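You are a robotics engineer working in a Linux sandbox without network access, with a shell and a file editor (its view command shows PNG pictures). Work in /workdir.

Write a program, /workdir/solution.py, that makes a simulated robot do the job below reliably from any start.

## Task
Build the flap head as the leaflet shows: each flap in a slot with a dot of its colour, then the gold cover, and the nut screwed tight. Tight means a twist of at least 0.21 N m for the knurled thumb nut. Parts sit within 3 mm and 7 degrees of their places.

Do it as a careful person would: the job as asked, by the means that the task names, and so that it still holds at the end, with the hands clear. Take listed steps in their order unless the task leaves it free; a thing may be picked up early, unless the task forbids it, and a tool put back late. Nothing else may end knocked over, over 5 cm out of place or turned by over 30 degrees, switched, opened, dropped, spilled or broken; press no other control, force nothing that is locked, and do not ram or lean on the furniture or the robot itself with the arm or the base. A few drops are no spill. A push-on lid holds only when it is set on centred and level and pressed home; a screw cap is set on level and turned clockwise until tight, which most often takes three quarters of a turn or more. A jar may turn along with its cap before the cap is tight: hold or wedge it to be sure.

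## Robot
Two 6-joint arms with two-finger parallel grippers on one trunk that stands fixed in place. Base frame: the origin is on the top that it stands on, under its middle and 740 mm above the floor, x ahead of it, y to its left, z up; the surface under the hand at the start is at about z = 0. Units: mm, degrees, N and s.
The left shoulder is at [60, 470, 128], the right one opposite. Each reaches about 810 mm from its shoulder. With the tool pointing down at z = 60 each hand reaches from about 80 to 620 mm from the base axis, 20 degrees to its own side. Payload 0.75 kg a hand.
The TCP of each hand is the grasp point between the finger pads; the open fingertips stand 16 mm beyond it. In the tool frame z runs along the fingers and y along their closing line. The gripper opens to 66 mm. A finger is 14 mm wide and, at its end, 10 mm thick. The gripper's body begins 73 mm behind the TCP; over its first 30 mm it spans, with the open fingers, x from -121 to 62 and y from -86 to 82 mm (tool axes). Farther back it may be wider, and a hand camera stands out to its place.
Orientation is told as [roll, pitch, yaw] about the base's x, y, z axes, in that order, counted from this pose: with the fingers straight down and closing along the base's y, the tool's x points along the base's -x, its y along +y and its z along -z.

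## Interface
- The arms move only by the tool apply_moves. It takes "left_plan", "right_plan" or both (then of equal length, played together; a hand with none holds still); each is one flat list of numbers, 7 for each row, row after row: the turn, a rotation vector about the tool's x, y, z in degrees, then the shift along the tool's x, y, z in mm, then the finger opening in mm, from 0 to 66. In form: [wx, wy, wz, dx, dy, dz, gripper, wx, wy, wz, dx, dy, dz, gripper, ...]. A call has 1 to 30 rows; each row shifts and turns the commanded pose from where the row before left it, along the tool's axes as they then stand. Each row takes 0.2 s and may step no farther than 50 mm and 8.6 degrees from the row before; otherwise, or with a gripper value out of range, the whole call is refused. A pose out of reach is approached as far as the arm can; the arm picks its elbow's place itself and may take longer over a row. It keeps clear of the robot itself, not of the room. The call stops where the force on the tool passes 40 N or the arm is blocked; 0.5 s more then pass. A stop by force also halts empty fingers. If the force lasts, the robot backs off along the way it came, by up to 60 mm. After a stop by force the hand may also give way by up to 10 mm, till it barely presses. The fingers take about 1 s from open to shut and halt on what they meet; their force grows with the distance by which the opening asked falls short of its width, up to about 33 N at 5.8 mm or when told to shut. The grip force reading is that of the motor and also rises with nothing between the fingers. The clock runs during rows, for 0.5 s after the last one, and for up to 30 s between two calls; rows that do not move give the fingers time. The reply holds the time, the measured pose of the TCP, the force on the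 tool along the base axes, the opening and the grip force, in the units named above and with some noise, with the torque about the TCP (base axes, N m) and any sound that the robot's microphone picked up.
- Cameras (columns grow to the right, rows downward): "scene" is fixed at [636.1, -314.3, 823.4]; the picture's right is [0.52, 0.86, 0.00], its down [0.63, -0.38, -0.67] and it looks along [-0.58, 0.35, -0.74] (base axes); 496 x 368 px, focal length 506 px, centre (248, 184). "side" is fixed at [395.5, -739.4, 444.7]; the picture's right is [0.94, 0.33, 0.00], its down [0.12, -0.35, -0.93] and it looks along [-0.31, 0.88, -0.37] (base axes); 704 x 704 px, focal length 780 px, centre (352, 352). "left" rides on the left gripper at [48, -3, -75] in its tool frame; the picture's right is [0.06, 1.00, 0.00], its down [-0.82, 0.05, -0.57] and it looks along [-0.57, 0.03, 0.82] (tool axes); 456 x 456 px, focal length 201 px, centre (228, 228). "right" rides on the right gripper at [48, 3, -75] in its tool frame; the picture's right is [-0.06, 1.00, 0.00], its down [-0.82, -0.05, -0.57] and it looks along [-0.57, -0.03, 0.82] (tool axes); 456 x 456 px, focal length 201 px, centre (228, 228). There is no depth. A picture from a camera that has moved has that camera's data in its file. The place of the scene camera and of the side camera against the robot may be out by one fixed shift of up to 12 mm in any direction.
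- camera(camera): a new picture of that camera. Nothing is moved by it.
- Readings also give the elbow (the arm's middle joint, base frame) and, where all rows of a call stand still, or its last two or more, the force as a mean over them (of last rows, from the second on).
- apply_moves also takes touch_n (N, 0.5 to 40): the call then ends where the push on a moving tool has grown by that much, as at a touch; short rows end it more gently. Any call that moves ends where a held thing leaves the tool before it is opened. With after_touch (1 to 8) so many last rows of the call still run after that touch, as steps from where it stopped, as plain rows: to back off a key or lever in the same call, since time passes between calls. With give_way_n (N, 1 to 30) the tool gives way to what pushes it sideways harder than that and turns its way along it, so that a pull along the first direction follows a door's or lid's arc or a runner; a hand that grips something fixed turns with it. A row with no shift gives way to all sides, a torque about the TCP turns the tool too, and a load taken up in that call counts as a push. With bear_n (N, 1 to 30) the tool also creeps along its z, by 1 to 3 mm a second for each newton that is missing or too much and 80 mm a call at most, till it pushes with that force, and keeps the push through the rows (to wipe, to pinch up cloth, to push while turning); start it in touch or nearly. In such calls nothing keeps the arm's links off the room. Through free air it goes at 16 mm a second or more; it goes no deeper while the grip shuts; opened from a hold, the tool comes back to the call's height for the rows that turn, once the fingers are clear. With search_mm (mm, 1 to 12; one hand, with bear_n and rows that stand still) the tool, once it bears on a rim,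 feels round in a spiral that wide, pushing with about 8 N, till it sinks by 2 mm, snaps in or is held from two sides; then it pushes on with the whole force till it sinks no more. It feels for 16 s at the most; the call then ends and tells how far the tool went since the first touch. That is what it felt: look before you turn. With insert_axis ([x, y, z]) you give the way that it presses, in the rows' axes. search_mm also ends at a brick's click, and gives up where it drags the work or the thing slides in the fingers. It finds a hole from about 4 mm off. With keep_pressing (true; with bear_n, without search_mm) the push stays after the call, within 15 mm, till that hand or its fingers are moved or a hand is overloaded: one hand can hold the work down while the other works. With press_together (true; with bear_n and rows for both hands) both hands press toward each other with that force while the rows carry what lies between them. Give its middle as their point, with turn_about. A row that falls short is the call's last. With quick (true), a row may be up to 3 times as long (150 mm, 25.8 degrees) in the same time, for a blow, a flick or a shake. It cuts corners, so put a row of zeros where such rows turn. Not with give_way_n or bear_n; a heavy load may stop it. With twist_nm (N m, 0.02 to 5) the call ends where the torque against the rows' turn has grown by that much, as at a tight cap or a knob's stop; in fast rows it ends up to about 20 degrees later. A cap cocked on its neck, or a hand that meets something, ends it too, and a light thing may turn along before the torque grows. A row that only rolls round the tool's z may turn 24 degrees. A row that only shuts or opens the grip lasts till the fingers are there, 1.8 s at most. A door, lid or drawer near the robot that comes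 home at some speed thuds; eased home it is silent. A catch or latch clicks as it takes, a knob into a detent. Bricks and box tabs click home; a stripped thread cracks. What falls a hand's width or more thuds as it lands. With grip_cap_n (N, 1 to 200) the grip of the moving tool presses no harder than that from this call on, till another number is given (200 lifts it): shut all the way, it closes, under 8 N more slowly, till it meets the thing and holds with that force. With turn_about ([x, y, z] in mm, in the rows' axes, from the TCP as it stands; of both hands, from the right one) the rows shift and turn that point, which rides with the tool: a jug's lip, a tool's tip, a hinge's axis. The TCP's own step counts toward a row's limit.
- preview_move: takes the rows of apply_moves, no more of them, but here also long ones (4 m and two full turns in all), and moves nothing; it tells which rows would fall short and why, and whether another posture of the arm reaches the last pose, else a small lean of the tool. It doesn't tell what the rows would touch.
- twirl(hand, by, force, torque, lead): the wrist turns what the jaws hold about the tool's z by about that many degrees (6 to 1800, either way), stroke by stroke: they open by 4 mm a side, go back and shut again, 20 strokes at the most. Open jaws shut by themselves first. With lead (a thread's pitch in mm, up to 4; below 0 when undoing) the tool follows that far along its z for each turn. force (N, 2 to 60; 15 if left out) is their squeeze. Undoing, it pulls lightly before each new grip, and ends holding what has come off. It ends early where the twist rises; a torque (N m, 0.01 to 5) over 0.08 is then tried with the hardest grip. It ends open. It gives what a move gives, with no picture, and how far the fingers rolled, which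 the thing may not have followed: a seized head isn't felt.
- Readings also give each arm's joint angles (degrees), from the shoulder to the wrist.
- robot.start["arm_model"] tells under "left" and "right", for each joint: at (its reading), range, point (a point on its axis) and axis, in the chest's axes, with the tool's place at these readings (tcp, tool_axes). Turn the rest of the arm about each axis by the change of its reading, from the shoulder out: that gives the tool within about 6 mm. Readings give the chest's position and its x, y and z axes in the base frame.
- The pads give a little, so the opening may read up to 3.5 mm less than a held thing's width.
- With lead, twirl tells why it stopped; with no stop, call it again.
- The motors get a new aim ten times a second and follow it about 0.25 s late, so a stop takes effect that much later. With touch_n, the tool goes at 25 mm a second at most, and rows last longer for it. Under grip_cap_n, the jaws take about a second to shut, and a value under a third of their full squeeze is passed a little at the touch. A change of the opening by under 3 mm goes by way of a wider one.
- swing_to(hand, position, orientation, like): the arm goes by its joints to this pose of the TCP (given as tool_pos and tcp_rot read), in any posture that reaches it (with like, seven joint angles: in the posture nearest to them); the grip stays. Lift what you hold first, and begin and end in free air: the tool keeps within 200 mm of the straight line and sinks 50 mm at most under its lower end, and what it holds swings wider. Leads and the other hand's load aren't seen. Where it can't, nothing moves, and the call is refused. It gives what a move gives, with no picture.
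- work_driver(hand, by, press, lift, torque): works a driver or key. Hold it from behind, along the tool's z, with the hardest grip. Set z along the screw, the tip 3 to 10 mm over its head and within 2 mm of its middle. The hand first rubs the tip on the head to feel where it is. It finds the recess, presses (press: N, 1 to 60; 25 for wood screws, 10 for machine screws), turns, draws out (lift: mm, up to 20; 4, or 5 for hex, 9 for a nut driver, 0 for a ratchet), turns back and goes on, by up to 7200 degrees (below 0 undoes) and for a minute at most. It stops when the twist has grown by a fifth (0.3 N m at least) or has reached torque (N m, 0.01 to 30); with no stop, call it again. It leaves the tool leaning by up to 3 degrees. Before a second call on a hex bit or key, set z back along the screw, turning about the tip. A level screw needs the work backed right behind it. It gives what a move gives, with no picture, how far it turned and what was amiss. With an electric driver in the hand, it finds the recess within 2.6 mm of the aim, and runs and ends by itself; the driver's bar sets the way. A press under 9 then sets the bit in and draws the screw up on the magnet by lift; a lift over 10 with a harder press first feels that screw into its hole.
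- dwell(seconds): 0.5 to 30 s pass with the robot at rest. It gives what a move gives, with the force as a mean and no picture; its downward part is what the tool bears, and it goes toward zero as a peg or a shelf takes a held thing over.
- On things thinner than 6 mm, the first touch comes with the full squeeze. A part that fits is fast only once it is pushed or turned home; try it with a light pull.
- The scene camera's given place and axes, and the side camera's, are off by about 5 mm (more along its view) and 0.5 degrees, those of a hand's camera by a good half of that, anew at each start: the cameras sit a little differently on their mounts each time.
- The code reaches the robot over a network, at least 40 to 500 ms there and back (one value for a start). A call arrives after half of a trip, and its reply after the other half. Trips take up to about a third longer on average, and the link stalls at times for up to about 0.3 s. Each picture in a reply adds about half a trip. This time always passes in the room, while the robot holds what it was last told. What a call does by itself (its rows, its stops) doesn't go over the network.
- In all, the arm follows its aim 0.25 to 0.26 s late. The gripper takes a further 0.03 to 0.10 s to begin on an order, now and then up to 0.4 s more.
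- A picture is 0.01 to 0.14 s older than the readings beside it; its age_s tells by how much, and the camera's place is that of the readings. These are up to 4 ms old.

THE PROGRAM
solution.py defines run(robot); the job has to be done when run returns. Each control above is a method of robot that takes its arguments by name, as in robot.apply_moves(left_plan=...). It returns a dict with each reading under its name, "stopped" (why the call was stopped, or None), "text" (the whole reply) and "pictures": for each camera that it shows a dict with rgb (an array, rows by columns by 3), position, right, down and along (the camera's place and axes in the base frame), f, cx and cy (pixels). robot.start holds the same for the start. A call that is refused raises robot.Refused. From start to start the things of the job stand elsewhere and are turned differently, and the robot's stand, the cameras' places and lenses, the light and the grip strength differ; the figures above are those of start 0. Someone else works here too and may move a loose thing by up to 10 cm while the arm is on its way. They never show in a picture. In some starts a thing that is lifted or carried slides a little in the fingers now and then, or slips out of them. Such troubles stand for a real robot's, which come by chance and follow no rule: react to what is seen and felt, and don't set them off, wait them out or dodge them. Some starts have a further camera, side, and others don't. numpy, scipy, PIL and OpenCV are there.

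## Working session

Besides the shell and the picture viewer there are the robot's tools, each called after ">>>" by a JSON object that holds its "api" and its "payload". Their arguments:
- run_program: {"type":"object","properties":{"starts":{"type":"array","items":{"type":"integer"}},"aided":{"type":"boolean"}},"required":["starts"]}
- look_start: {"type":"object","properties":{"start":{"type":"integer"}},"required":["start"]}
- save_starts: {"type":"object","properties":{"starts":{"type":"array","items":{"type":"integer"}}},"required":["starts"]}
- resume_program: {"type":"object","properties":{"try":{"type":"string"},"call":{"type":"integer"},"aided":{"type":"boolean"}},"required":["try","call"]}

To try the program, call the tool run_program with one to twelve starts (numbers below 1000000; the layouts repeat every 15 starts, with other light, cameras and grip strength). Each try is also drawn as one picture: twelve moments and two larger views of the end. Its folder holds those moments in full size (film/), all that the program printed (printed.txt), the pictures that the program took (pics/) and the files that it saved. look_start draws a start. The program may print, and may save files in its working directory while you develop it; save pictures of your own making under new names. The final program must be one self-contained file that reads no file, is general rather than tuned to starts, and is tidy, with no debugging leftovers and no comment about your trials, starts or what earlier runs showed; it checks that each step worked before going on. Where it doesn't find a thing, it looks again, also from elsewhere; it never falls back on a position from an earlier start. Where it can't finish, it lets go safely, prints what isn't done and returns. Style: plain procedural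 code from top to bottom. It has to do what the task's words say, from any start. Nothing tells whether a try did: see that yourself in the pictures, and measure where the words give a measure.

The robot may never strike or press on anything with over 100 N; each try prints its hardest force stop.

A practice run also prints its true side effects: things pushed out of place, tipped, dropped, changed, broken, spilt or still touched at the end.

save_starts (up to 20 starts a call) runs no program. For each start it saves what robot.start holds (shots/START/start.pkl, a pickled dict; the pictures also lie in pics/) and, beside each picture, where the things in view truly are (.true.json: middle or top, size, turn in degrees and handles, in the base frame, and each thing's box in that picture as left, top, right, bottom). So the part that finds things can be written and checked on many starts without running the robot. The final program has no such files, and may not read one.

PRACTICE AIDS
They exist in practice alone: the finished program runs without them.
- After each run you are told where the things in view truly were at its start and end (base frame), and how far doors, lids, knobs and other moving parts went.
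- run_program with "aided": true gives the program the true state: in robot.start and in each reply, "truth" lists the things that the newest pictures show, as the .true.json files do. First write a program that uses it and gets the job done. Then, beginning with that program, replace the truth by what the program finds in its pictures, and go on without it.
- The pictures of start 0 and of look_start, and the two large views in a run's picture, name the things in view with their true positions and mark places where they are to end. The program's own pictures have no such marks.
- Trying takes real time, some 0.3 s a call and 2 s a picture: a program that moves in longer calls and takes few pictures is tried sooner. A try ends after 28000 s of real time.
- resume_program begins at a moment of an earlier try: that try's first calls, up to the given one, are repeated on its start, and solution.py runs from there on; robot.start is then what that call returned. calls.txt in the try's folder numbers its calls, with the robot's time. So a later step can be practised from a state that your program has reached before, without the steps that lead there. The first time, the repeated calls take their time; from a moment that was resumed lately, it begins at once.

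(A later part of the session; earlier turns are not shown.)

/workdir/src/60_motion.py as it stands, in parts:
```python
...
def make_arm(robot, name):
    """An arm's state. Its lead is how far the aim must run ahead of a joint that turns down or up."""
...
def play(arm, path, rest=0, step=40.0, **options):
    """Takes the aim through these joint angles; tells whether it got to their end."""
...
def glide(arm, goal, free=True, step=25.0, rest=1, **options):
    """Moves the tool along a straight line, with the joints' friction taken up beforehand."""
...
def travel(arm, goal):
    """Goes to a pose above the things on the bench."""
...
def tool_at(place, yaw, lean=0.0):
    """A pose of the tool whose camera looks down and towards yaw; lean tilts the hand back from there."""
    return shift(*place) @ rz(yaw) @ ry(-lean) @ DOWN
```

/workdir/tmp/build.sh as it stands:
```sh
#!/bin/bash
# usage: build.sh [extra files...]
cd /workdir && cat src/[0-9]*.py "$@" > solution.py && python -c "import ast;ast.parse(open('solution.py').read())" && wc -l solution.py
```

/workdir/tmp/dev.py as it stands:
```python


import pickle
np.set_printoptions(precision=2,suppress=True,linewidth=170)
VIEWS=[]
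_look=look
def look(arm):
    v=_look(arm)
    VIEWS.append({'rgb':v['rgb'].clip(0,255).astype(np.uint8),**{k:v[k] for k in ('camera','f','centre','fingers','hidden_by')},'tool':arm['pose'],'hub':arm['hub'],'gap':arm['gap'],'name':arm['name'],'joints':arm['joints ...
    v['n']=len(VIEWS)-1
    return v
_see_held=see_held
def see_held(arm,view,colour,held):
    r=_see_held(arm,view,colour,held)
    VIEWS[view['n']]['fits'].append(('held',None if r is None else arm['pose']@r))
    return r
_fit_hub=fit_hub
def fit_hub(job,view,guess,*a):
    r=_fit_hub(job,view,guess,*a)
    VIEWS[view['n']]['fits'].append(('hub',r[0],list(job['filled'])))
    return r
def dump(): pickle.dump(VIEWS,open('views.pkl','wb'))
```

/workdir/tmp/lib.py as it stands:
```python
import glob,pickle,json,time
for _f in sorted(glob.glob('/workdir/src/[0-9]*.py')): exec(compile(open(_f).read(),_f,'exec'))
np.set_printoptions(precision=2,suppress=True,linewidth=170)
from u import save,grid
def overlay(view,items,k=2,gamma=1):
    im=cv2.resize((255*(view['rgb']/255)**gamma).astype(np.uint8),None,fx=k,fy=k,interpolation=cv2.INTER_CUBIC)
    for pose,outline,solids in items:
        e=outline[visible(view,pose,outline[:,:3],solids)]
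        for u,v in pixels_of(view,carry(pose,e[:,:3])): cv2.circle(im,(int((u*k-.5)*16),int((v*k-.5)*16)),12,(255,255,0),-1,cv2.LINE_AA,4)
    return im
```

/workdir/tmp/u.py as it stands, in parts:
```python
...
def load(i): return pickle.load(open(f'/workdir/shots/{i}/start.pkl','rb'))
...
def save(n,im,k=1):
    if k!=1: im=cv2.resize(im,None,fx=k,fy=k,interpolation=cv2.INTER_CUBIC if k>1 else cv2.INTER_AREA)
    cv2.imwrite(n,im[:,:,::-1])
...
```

View /workdir/tmp/z.png

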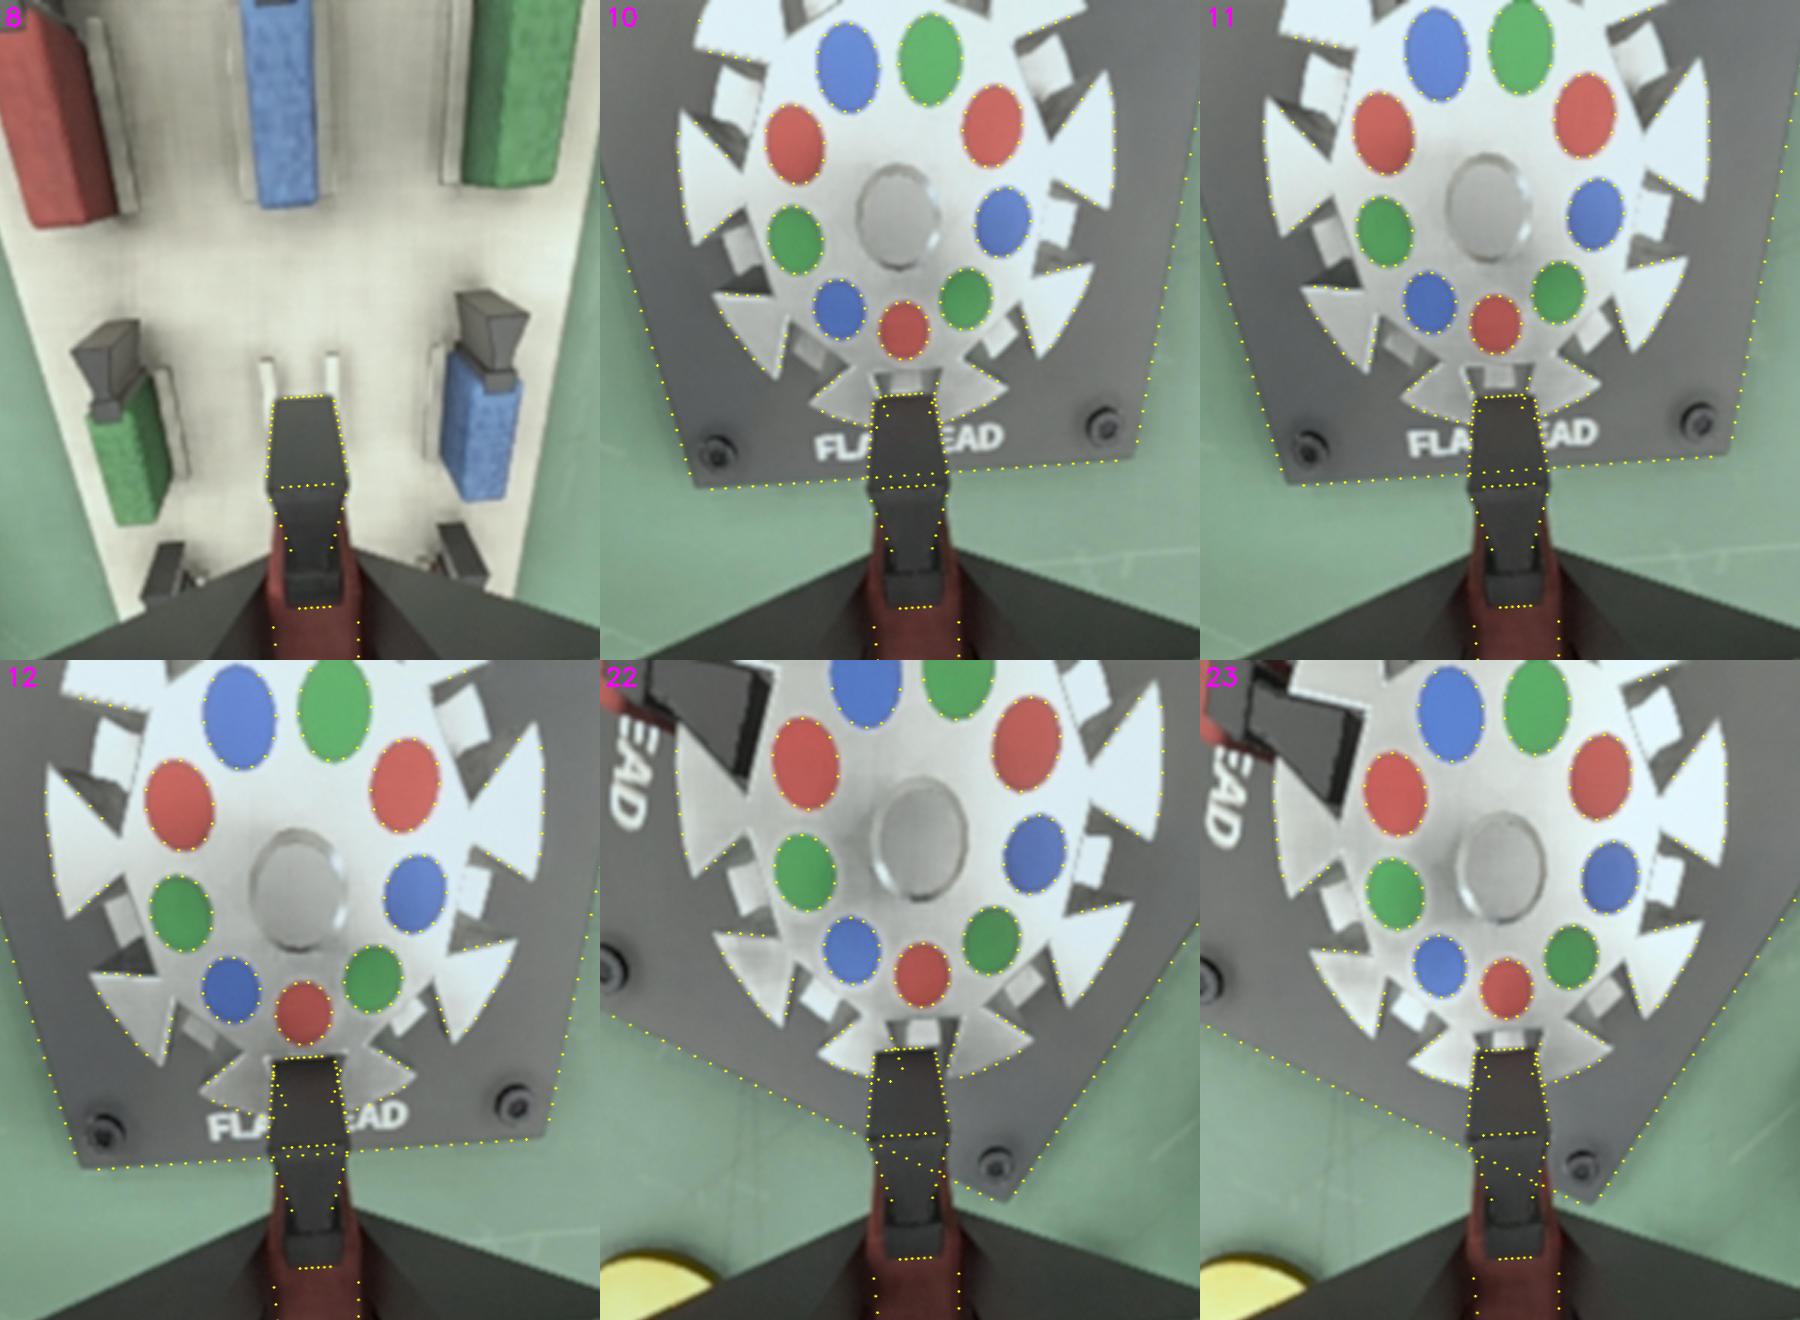

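```bash
cd /workdir && cat > tmp/x3.py <<'E'
def run(robot):
    arm=make_arm(robot,'right');D=[]
    travel(arm,tool_at((135,65,150),120,5));glide(arm,tool_at((135,65,130),120,5))
    def step(tag,j,d,rest=0):
        a=arm['aim'].copy();a[j]+=d
        play(arm,[a] if d else [],rest=rest if d else 1);D.append((tag,j,arm['reply']['clock'],arm['aim'].copy(),arm['joints'].copy()))
    for j,d,n in ((0,.06,14),(1,.15,16),(2,.15,16),(3,.06,10),(4,.08,12)):
        for s in [1]*n+[-1]*(n+n//2)+[1]*(n//2): step('ramp',j,s*d)
    for j,d in ((0,1.2),(1,-2.5),(2,-2.5),(3,1),(4,1.5)):
        for s in (1,-1):
            step('jump',j,s*d)
            for k in range(4): step('wait',j,0)
    pickle.dump(D,open('d.pkl','wb'))
E
tmp/build.sh tmp/dev.py tmp/x3.py
```

```text
1101 solution.py
```

>>> {"api": "run_program", "payload": {"starts": [0]}}

```text
start 0: the program ran to its end; ended at 208 s after 257 calls; force stops 0; side effects: none; picture: runs/010_start0/film.png
truly, at the start (base frame, mm): red abrasive flap middle [70.0, -176.0, 26.0], turned -175.0 degrees; green abrasive flap middle [137.0, -217.0, 26.0], turned -175.0 degrees; blue abrasive flap middle [6.0, -181.0, 26.0], turned -175.0 degrees; red abrasive flap middle [130.0, -125.0, 26.0], turned -175.0 degrees; green abrasive flap middle [66.0, -130.0, 26.0], turned -175.0 degrees; blue abrasive flap middle [73.0, -222.0, 26.0], turned -175.0 degrees; red abrasive flap middle [10.0, -227.0, 26.0], turned -175.0 degrees; green abrasive flap middle [2.0, -135.0, 26.0], turned -175.0 degrees; blue abrasive flap middle [134.0, -171.0, 26.0], turned -175.0 degrees; gold cover disc middle [174.0, 181.0, 5.0], turned 63.0 degrees; knurled thumb nut middle [56.0, 106.0, 8.0], turned 79.0 degrees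; sample clevis pin middle [155.0, 630.0, 38.0], turned 110.0 degrees; black pin block middle [155.0, 630.0, 9.0], turned 86.0 degrees; cream flap holder middle [70.0, -176.0, 8.0], turned 95.0 degrees
truly, at the end (base frame, mm): red abrasive flap middle [70.0, -176.0, 26.0], turned -175.0 degrees; green abrasive flap middle [137.0, -217.0, 26.0], turned -175.0 degrees; blue abrasive flap middle [6.0, -181.0, 26.0], turned -175.0 degrees; red abrasive flap middle [130.0, -125.0, 26.0], turned -175.0 degrees; green abrasive flap middle [66.0, -130.0, 26.0], turned -175.0 degrees; blue abrasive flap middle [73.0, -222.0, 26.0], turned -175.0 degrees; red abrasive flap middle [10.0, -227.0, 26.0], turned -175.0 degrees; green abrasive flap middle [2.0, -135.0, 26.0], turned -175.0 degrees; blue abrasive flap middle [134.0, -171.0, 26.0], turned -175.0 degrees; gold cover disc middle [174.0, 181.0, 5.0], turned 63.0 degrees; knurled thumb nut middle [56.0, 106.0, 8.0], turned 79.0 degrees; cream flap holder middle [70.0, -176.0, 8.0], turned 95.0 degrees; leaflet middle [-196.0, -62.0, 133.0], turned 100.0 degrees; sample clevis pin middle [155.0, 630.0, 38.0], turned 110.0 degrees; black pin block middle [155.0, 630.0, 9.0], turned 86.0 degrees
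```

```bash
cd /workdir/tmp && cat > p1.py <<'E'
from lib import *
D=pickle.load(open('../runs/010_start0/d.pkl','rb'))
A=np.array([d[3] for d in D]);Q=np.array([d[4] for d in D]);n=len(D)
W=1800;im=np.full((5*260,W,3),255,np.uint8)
for j in range(5):
    m=np.median(Q[:,j]);sc=[110,40,40,120,80][j];y=lambda v:int(260*j+130-(v-m)*sc)
    for t in np.arange(-3,3.1,.5):
        if abs(t*sc)<128: cv2.line(im,(0,y(m+t)),(W,y(m+t)),(225,225,225),1)
    cv2.line(im,(0,260*j),(W,260*j),(0,0,0),1)
    for i in range(n):
        x=int(5+i*(W-10)/n);cv2.circle(im,(x,y(A[i,j])),2,(255,0,0),-1);cv2.circle(im,(x,y(Q[i,j])),2,(0,0,255),-1)
save('z.png',im);print(np.median(Q,0))
E
python p1.py
```

```text
[ 80.53  36.31  54.81   2.93  85.36 -39.7 ]
```

View /workdir/tmp/z.png

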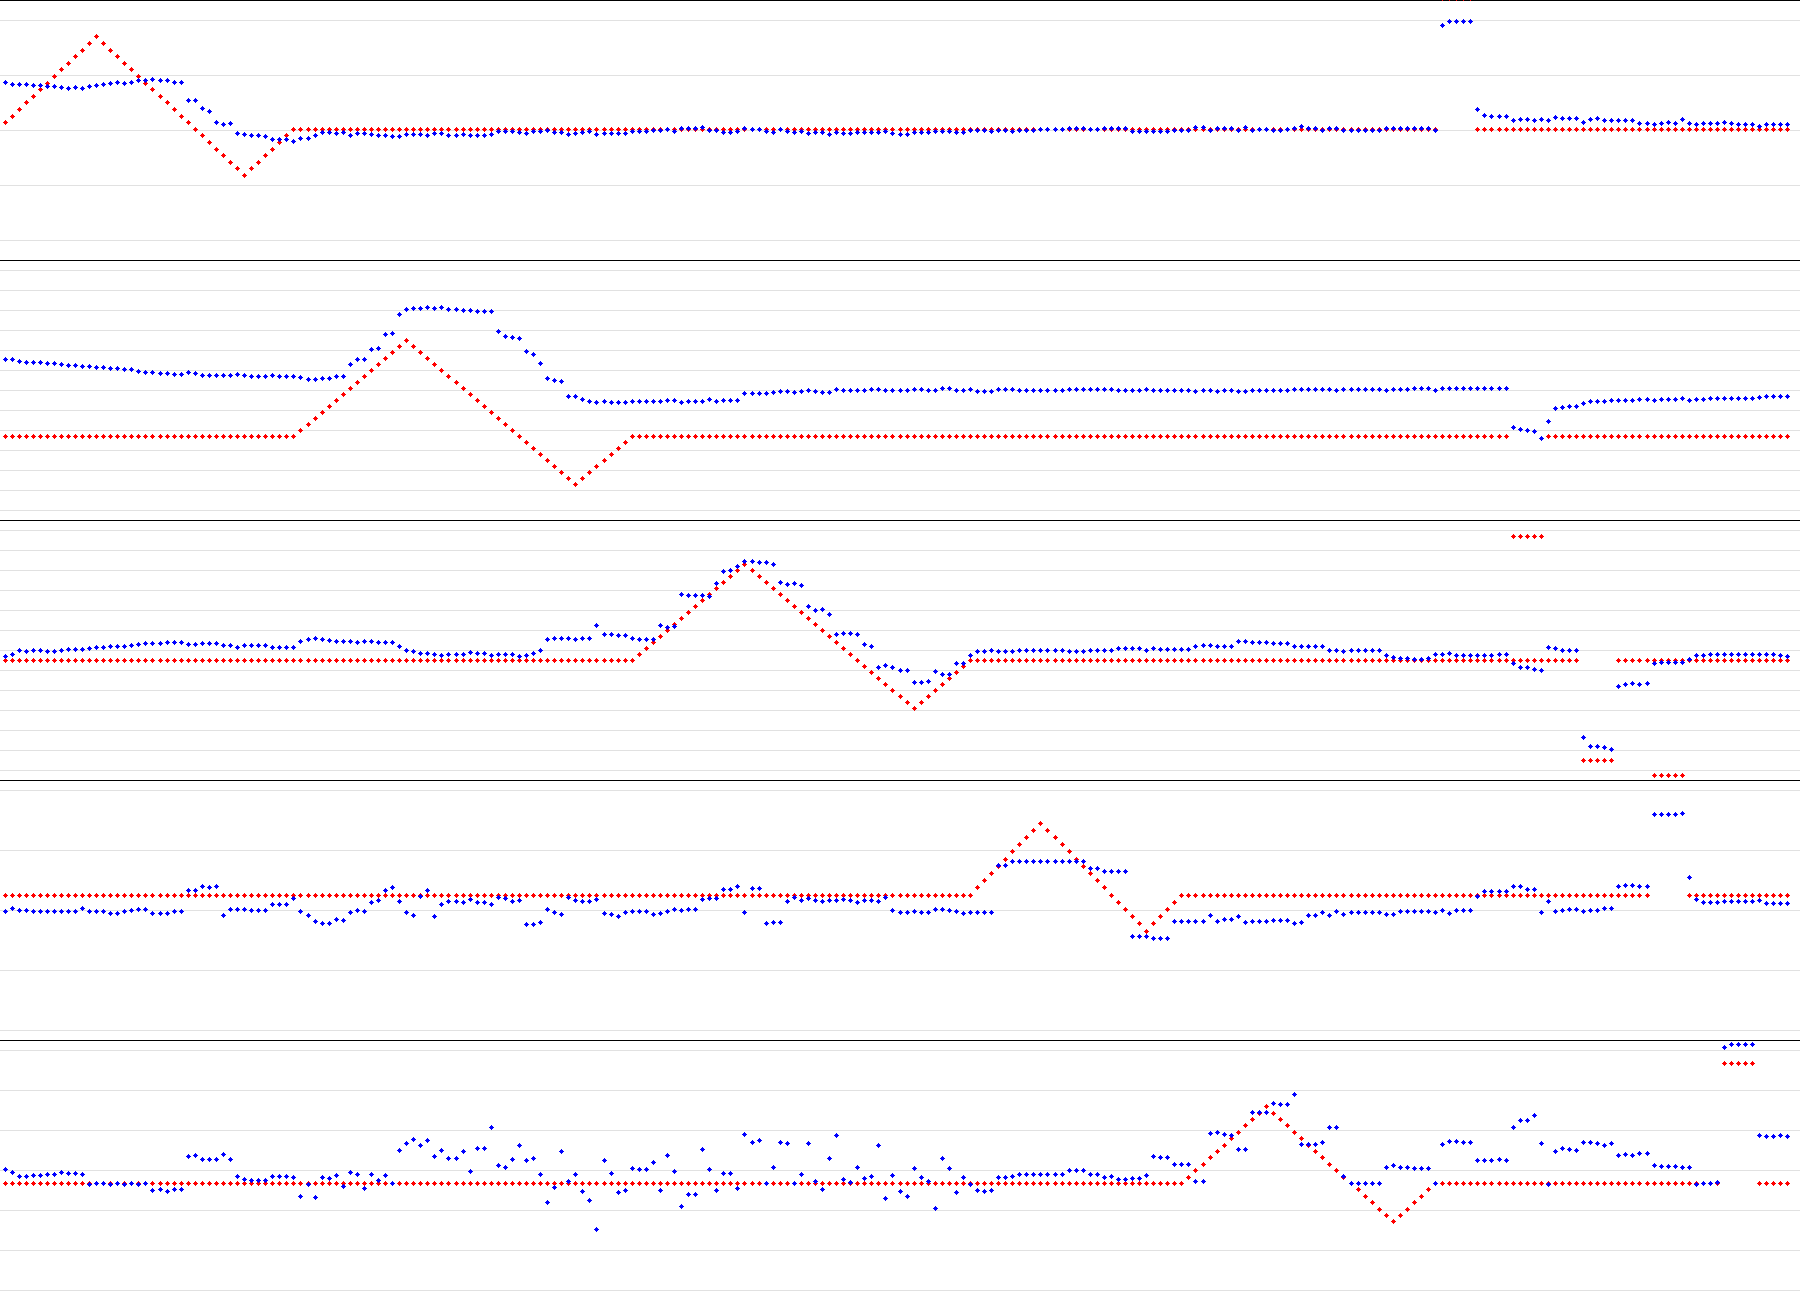

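```bash
cd /workdir && wc -l src/*.py tmp/*.py && cat tmp/build.sh && cat src/10_geometry.py src/20_models.py src/30_vision.py
```

```text
   82 src/10_geometry.py
  134 src/20_models.py
  130 src/30_vision.py
  209 src/40_finding.py
   82 src/50_arms.py
  202 src/60_motion.py
   73 src/70_survey.py
  154 src/80_flaps.py
   28 tmp/c1.py
  105 tmp/cal.py
   31 tmp/cal2.py
   31 tmp/cal3.py
   22 tmp/dev.py
    9 tmp/f1.py
   47 tmp/f2.py
   37 tmp/g1.py
   24 tmp/g2.py
   31 tmp/h1.py
   24 tmp/h2.py
    6 tmp/k1.py
   21 tmp/k2.py
    6 tmp/k3.py
   18 tmp/k4.py
   16 tmp/k5.py
    7 tmp/k6.py
   10 tmp/lib.py
   17 tmp/m.py
   12 tmp/m2.py
    5 tmp/m3.py
   12 tmp/p1.py
   16 tmp/show.py
   14 tmp/t1.py
   28 tmp/u.py
    7 tmp/v1.py
   16 tmp/v2.py
   16 tmp/v3.py
    6 tmp/v4.py
   31 tmp/x1.py
   15 tmp/x2.py
   13 tmp/x3.py
   52 tmp/xlib.py
 1799 total
#!/bin/bash
# usage: build.sh [extra files...]
cd /workdir && cat src/[0-9]*.py "$@" > solution.py && python -c "import ast;ast.parse(open('solution.py').read())" && wc -l solution.py
import cv2
import numpy as np
from scipy.optimize import least_squares, linear_sum_assignment
from scipy.signal import fftconvolve
from scipy.spatial import ConvexHull
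from scipy.spatial.transform import Rotation


# ---------------------------------------------------------------- geometry (mm, degrees)

def turn(vector):
    """The 4 x 4 pose of a turn by a rotation vector."""
    pose = np.eye(4)
    pose[:3, :3] = cv2.Rodrigues(np.radians(np.asarray(vector, float)))[0]
    return pose


def rx(angle):
    return turn([angle, 0, 0])


def ry(angle):
    return turn([0, angle, 0])


def rz(angle):
    return turn([0, 0, angle])


def shift(x, y, z):
    pose = np.eye(4)
    pose[:3, 3] = x, y, z
    return pose


def inv(pose):
    return np.linalg.inv(pose)


def carry(pose, points):
    return np.asarray(points, float) @ pose[:3, :3].T + pose[:3, 3]


def turn_of(pose):
    return Rotation.from_matrix(pose[:3, :3]).as_rotvec(degrees=True)


def as_step(pose):
    """A pose as six numbers: rotation vector, then shift."""
    return np.r_[turn_of(pose), pose[:3, 3]]


def from_step(step):
    return shift(*step[3:]) @ turn(step[:3])


def placed(pose, position):
    """The same orientation at another position."""
    moved = pose.copy()
    moved[:3, 3] = position
    return moved


def heading(vector):
    return float(np.degrees(np.arctan2(vector[1], vector[0])))


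def wrap(angle):
    return (angle + 180) % 360 - 180


def norm(vector):
    return float(np.linalg.norm(vector))


def ring(radius, count, z=0.0, first=0.0, last=360.0):
    angles = np.radians(first + (np.arange(count) + 0.5) * (last - first) / count)
    return np.stack([radius * np.cos(angles), radius * np.sin(angles), np.full(count, z)], 1)


DOWN = ry(180)


# ---------------------------------------------------------------- shapes of the parts
# An outline is an array of edge points: place (3), direction (3), a place just inside the
# surface (3), the kind of that surface and a weight. A solid is the planes of a convex body.

RED, GREEN, BLUE, GOLD, DARK, BRIGHT, VIVID, ANY = range(8)
NAMES = {RED: "red", GREEN: "green", BLUE: "blue"}

HUB_TOP, HUB_RADIUS, STUD_TOP, STUD_RADIUS = 74.6, 30.3, 99.8, 5.0
DOT_RING, DOT_RADIUS, PLATE_HALF, PLATE_TOP = 15.37, 4.0, 65.2, 8.0
SLOT_FLOOR, SLOT_BACK, SLOT_WIDE, SLOT_NECK = 40.0, 21.1, 5.77, 2.94
ROOT_RADIUS = 21.95
FLAP_LENGTH, FLAP_HEIGHT, PAD_HALF, PAD_START = 42.3, 34.9, 5.9, 13.5
ROOT_WIDE, ROOT_NECK, NECK_START, COLLAR_START, COLLAR_END, COLLAR_HALF = 4.64, 2.04, 9.1, 11.2, 16.0, 3.9
COVER_RADIUS, COVER_HEIGHT, COVER_HOLE = 27.0, 9.0, 5.75
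NUT_RADIUS, NUT_HEIGHT, NUT_HOLE, NUT_COLLAR = 15.5, 16.0, 5.0, 5.0


def line_edge(start, end, inside, kind, count, weight=1.0, margin=0.15):
    start, end = np.array(start, float), np.array(end, float)
    points = start + np.linspace(margin, 1 - margin, count)[:, None] * (end - start)
    along = np.tile((end - start) / norm(end - start), (count, 1))
    return np.c_[points, along, points + inside, np.full(count, kind), np.full(count, weight)]


def round_edge(centre, radius, kind, count, weight=1.0, first=0.0, last=360.0, side=1.0):
    out = ring(1.0, count, 0.0, first, last)
    points = centre + radius * out
    return np.c_[points, np.cross([0, 0, 1], out), points - side * out,
                 np.full(count, kind), np.full(count, weight)]


def moved_outline(pose, outline):
    return np.c_[carry(pose, outline[:, :3]), outline[:, 3:6] @ pose[:3, :3].T,
                 carry(pose, outline[:, 6:9]), outline[:, 9:]]


def prism(corners, low, high):
    return np.array([[x, y, z] for x, y, *_ in corners for z in (low, high)], float)


def block(x0, x1, half, low, high):
    return prism([(x0, -half), (x0, half), (x1, half), (x1, -half)], low, high)


def solid(corners):
    return np.unique(ConvexHull(corners).equations.round(6), axis=0)


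def moved_solids(pose, solids):
    return [planes @ inv(pose) for planes in solids]


# A flap's frame: origin under the middle of the root's back, x towards the pad, z up.
ROOT_BODY = prism([(0, -ROOT_WIDE), (0, ROOT_WIDE), (NECK_START, ROOT_NECK), (NECK_START, -ROOT_NECK)],
                  0, FLAP_HEIGHT)
COLLAR_BODY = block(COLLAR_START, COLLAR_END, COLLAR_HALF, 0, FLAP_HEIGHT)
PAD_BODY = block(PAD_START, FLAP_LENGTH - 0.3, PAD_HALF - 0.3, 0.6, FLAP_HEIGHT - 0.6)
FLAP_SOLIDS = [solid(body) for body in (
    ROOT_BODY, block(NECK_START - 1, COLLAR_START + 1, ROOT_NECK, 0, FLAP_HEIGHT), COLLAR_BODY, PAD_BODY)]
PAD_MIDDLE = PAD_BODY.mean(0)


def flap_outline(colour):
    top, pad, end = FLAP_HEIGHT, PAD_HALF - 0.3, FLAP_LENGTH - 0.3
    edges = []
    for z, pad_z, down in ((top, top - 0.6, -1), (0, 0.6, 1)):
        edges += [line_edge((0, -ROOT_WIDE, z), (0, ROOT_WIDE, z), (1, 0, down), DARK, 7, margin=0.2),
                  line_edge((COLLAR_END, -COLLAR_HALF, z), (COLLAR_END, COLLAR_HALF, z), (1, 0, 0), colour, 6,
                            margin=0.25),
                  line_edge((end, 2 - pad, pad_z), (end, pad - 2, pad_z), (-1, 0, down), colour, 4, 0.5)]
        for s in (1, -1):
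            edges += [line_edge((0, s * ROOT_WIDE, z), (NECK_START, s * ROOT_NECK, z), (0, -s, down), DARK, 5),
                      line_edge((COLLAR_END + 2, s * pad, pad_z), (end - 2, s * pad, pad_z), (0, -s, down),
                                colour, 8, 0.5, 0.05)]
    for s in (1, -1):
        edges += [line_edge((0, s * ROOT_WIDE, 0), (0, s * ROOT_WIDE, top), (1, -s, 0), DARK, 10, margin=0.1),
                  line_edge((end, s * pad, 1), (end, s * pad, top - 1), (-1, -s, 0), colour, 6, 0.5)]
    return np.vstack(edges)


FLAP_OUTLINES = {colour: flap_outline(colour) for colour in NAMES}

# The hub's frame: origin on the bench under the stud, x through slot 0, z up.
DOT_PLACES = np.array([carry(rz(40 * slot), [DOT_RING, 0, HUB_TOP]) for slot in range(9)])
HUB_SOLIDS = [solid(prism(ring(HUB_RADIUS, 18), SLOT_FLOOR, HUB_TOP)),
              solid(prism(ring(35.0, 18), SLOT_FLOOR - 4, SLOT_FLOOR)),
              solid(prism(ring(STUD_RADIUS + 0.6, 12), HUB_TOP, STUD_TOP)),
              solid(block(-PLATE_HALF, PLATE_HALF, PLATE_HALF, 0, PLATE_TOP))]


def seat(slot):
    """The pose, in the hub's frame, of a flap that sits in this slot."""
    return rz(40 * slot) @ shift(ROOT_RADIUS, 0, HUB_TOP - FLAP_HEIGHT)


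def dots_outline():
    return np.vstack([round_edge(place, DOT_RADIUS, VIVID, 14) for place in DOT_PLACES])


def teeth_outline(filled):
    edges = []
    for slot in range(9):
        part = [round_edge((0, 0, HUB_TOP), HUB_RADIUS, BRIGHT, 6, 0.6, 9, 31)]
        if slot not in filled:
            part += [line_edge((SLOT_BACK, s * SLOT_WIDE, HUB_TOP), (HUB_RADIUS - 0.15, s * SLOT_NECK, HUB_TOP),
                               (0, s, 0), BRIGHT, 4, 0.4, 0.25) for s in (1, -1)]
        edges.append(moved_outline(rz(40 * slot), np.vstack(part)))
    return np.vstack(edges)


def plate_outline():
    side = np.vstack([line_edge((PLATE_HALF, -PLATE_HALF, z), (PLATE_HALF, PLATE_HALF, z), (-1, 0, up), DARK, 30,
                                0.6, 0.04) for z, up in ((0, 1), (PLATE_TOP, -1))])
    return np.vstack([moved_outline(rz(90 * k), side) for k in range(4)])



def finger_outline(gap):
    edges = []
    for s in (1, -1):
        y = gap / 2 + 0.52
        edges += [line_edge((6.84, s * y, 17.2), (-2.53, s * y, 17.2), (0, s, 0), DARK, 8, margin=0.25),
                  line_edge((-2.53, s * y, 17.2), (-15.49, s * (y + 2.97), -27.8), (0, s, 0), DARK, 20, margin=0.06),
                  line_edge((6.84, s * (y + 4.07), 17.2), (12.6, s * (y + 7.17), -2.8), (0, 0, -1), DARK, 16,
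                            margin=0.1)]
    return np.vstack(edges)


def finger_bodies(gap):
    """The corners of a hull round each finger, in the tool's frame."""
    levels = ((18.2, -3.3, 7.8, 0.0, 6.0), (-20, -14, 18.5, 2.0, 18.0), (-55, -25, 29, 4.0, 30.0))
    return [np.array([(x, s * (gap / 2 + y), z) for z, back, front, inner, outer in levels
                      for x in (back, front) for y in (inner, outer)]) for s in (1, -1)]

# ---------------------------------------------------------------- pictures

def make_view(picture, gap=None):
    """A picture with its camera's pose and, for each kind of surface, a map that is high on it."""
    camera = np.eye(4)
    camera[:3] = np.stack([picture[key] for key in ("right", "down", "along", "position")], 1)
    camera[:3, :3] = Rotation.from_matrix(camera[:3, :3]).as_matrix()
    rgb = np.asarray(picture["rgb"], np.float32)
    return {"rgb": rgb, "camera": camera, "f": picture["f"], "centre": np.array([picture["cx"], picture["cy"]]),
            "gap": gap, "hidden_by": []}


def project(view, points):
    """Pixels of points that are given in the camera's frame."""
    return points[..., :2] / np.maximum(points[..., 2:], 1.0) * view["f"] + view["centre"]


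def pixels_of(view, points):
    return project(view, carry(inv(view["camera"]), points))


def sample(image, pixels, method=cv2.INTER_LINEAR):
    grid = (pixels - 0.5).astype(np.float32).reshape(-1, pixels.shape[-2], 2)
    values = cv2.remap(image, grid[..., 0], grid[..., 1], method, borderMode=cv2.BORDER_REPLICATE)
    return values.reshape(pixels.shape[:-1] + image.shape[2:])


def blocked(points, eye, solids):
    """Which points have one of the solids between them and the eye."""
    hit = np.zeros(len(points), bool)
    for planes in solids:
        height = points @ planes[:, :3].T + planes[:, 3] + 0.05
        slope = (eye - points) @ planes[:, :3].T
        cut = -height / np.where(np.abs(slope) < 1e-9, 1e-9, slope)
        hit |= np.where(slope < 0, cut, 0).max(1).clip(0) < np.where(slope >= 0, cut, 1).min(1)
    return hit


def visible(view, pose, points, solids=()):
    """Which points of a thing at this pose lie in the picture with nothing in front of them."""
    local = inv(view["camera"]) @ pose
    pixels = project(view, carry(local, points))
    inside = (pixels > 3).all(1) & (pixels < np.array(view["rgb"].shape[1::-1]) - 3).all(1)
    inside &= carry(local, points)[:, 2] > 15
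    screens = list(solids) + moved_solids(inv(pose), view["hidden_by"])
    inside[inside] = ~blocked(points[inside], inv(local)[:3, 3], screens)
    return inside


def strengths(rgb):
    """For each kind of surface, a measure that is linear in the colour and high on it."""
    r, g, b = np.moveaxis(rgb, -1, 0)
    grey = (r + g + b) / 3
    return np.stack([r - g, g - 0.65 * (r + b), b - r, r - b, -grey, grey, rgb.max(-1) - rgb.min(-1), 0 * grey])


def find_edges(view, pixels, normals, kinds, reach):
    """Along each normal, the offset of the likeliest edge and how clear it is (0 to 1)."""
    steps = np.arange(-reach - 1, reach + 1.01, 0.25)
    line = pixels[:, None] + steps[:, None] * normals[:, None]
    across = (normals[:, ::-1] * [1, -1])[:, None]
    profile = sum(sample(view["rgb"], line + side * across, cv2.INTER_CUBIC) for side in (-0.9, 0, 0.9)) / 3
    each = np.arange(len(pixels))
    surface = strengths(profile)[kinds, each]
    change = np.linalg.norm(profile[:, 6:] - profile[:, :-6], axis=2)
    drop = np.where(kinds[:, None] == ANY, 0.5 * change, surface[:, :-6] - surface[:, 6:])
    steps = steps[3:-3]
    peak = (change[:, 1:-1] >= change[:, 2:]) & (change[:, 1:-1] >= change[:, :-2])
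    score = np.sqrt(drop[:, 1:-1].clip(0)) * peak * np.exp(-(steps[1:-1] / reach) ** 2)
    best = score.argmax(1) + 1
    before, top, after = (change[each, best + k] for k in (-1, 0, 1))
    offset = steps[best] + 0.125 * (before - after) / np.minimum(before - 2 * top + after, -1e-6)
    return offset, (score.max(1) > 0) * np.clip((drop[each, best] - 3) / 20, 0, 1)


def fit_outline(view, pose, outline, solids, reaches, prior, spread, pivot=(0, 0, 0)):
    """Moves a thing till its outline lies on the picture's edges.

    The pose is also drawn to the prior, which is known to within spread (three turns and three
    shifts about the pivot, in the thing's axes). Returns the pose and the share of the visible
    outline that lies on an edge.
    """
    to_pivot = shift(*pivot)
    to_camera = inv(view["camera"])
    share = 0.0
    for reach in reaches:
        edge = outline[visible(view, pose, outline[:, :3], solids)]
        if len(edge) < 10:
            return pose, 0.0
        pixels, ahead, inner = (project(view, carry(to_camera @ pose, points)) for points in (
            edge[:, :3], edge[:, :3] + 0.1 * edge[:, 3:6], edge[:, 6:9]))
        normals = (ahead - pixels)[:, ::-1] * [1, -1]
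        normals /= np.linalg.norm(normals, axis=1, keepdims=True) + 1e-9
        normals *= np.where(((pixels - inner) * normals).sum(1) < 0, -1, 1)[:, None]
        crease = creases(edge, inv(to_camera @ pose)[:3, 3], solids)
        offset, clear = find_edges(view, pixels, normals, np.where(crease, ANY, edge[:, 9]).astype(int), reach)
        found = pixels + offset[:, None] * normals
        weight = clear * edge[:, 10] * np.where(crease, 0.3, 1)
        arms = edge[:, :3] - pivot
        for _ in range(4):
            local = to_camera @ pose
            points = carry(local, edge[:, :3])
            miss = ((project(view, points) - found) * normals).sum(1)
            pull = np.c_[normals, -(normals * points[:, :2]).sum(1) / points[:, 2]] * view["f"] / points[:, 2:]
            pull = pull @ local[:3, :3]
            slopes = np.c_[np.radians(np.cross(arms, pull)), pull]
            trust = weight / (1 + (miss / (0.22 * reach)) ** 2) ** 2 / (0.3 + 0.1 * reach) ** 2
            hold = 1 / np.asarray(spread, float) ** 2
            drift = as_step(inv(prior @ to_pivot) @ pose @ to_pivot)
            step = np.linalg.solve(slopes.T @ (slopes * trust[:, None]) + np.diag(hold),
                                   -slopes.T @ (trust * miss) - hold * drift)
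            pose = pose @ to_pivot @ from_step(step) @ inv(to_pivot)
        counted = edge[:, 10] * ~crease
        share = float((counted * (clear > 0.15) * (np.abs(miss) < 0.7)).sum() / max(counted.sum(), 8))
    return pose, share


def creases(edge, eye, solids):
    """Which edge points lie between two visible faces of one body."""
    inward = edge[:, 6:9] - edge[:, :3]
    bevelled = np.abs(inward).sum(1) > 1.9
    sight = eye - edge[:, :3]
    sight /= np.linalg.norm(sight, axis=1, keepdims=True)
    behind = edge[:, :3] - 0.6 * sight
    within = np.zeros(len(edge), bool)
    for planes in solids:
        within |= (behind @ planes[:, :3].T + planes[:, 3] < -0.03).all(1)
    return bevelled & within
```

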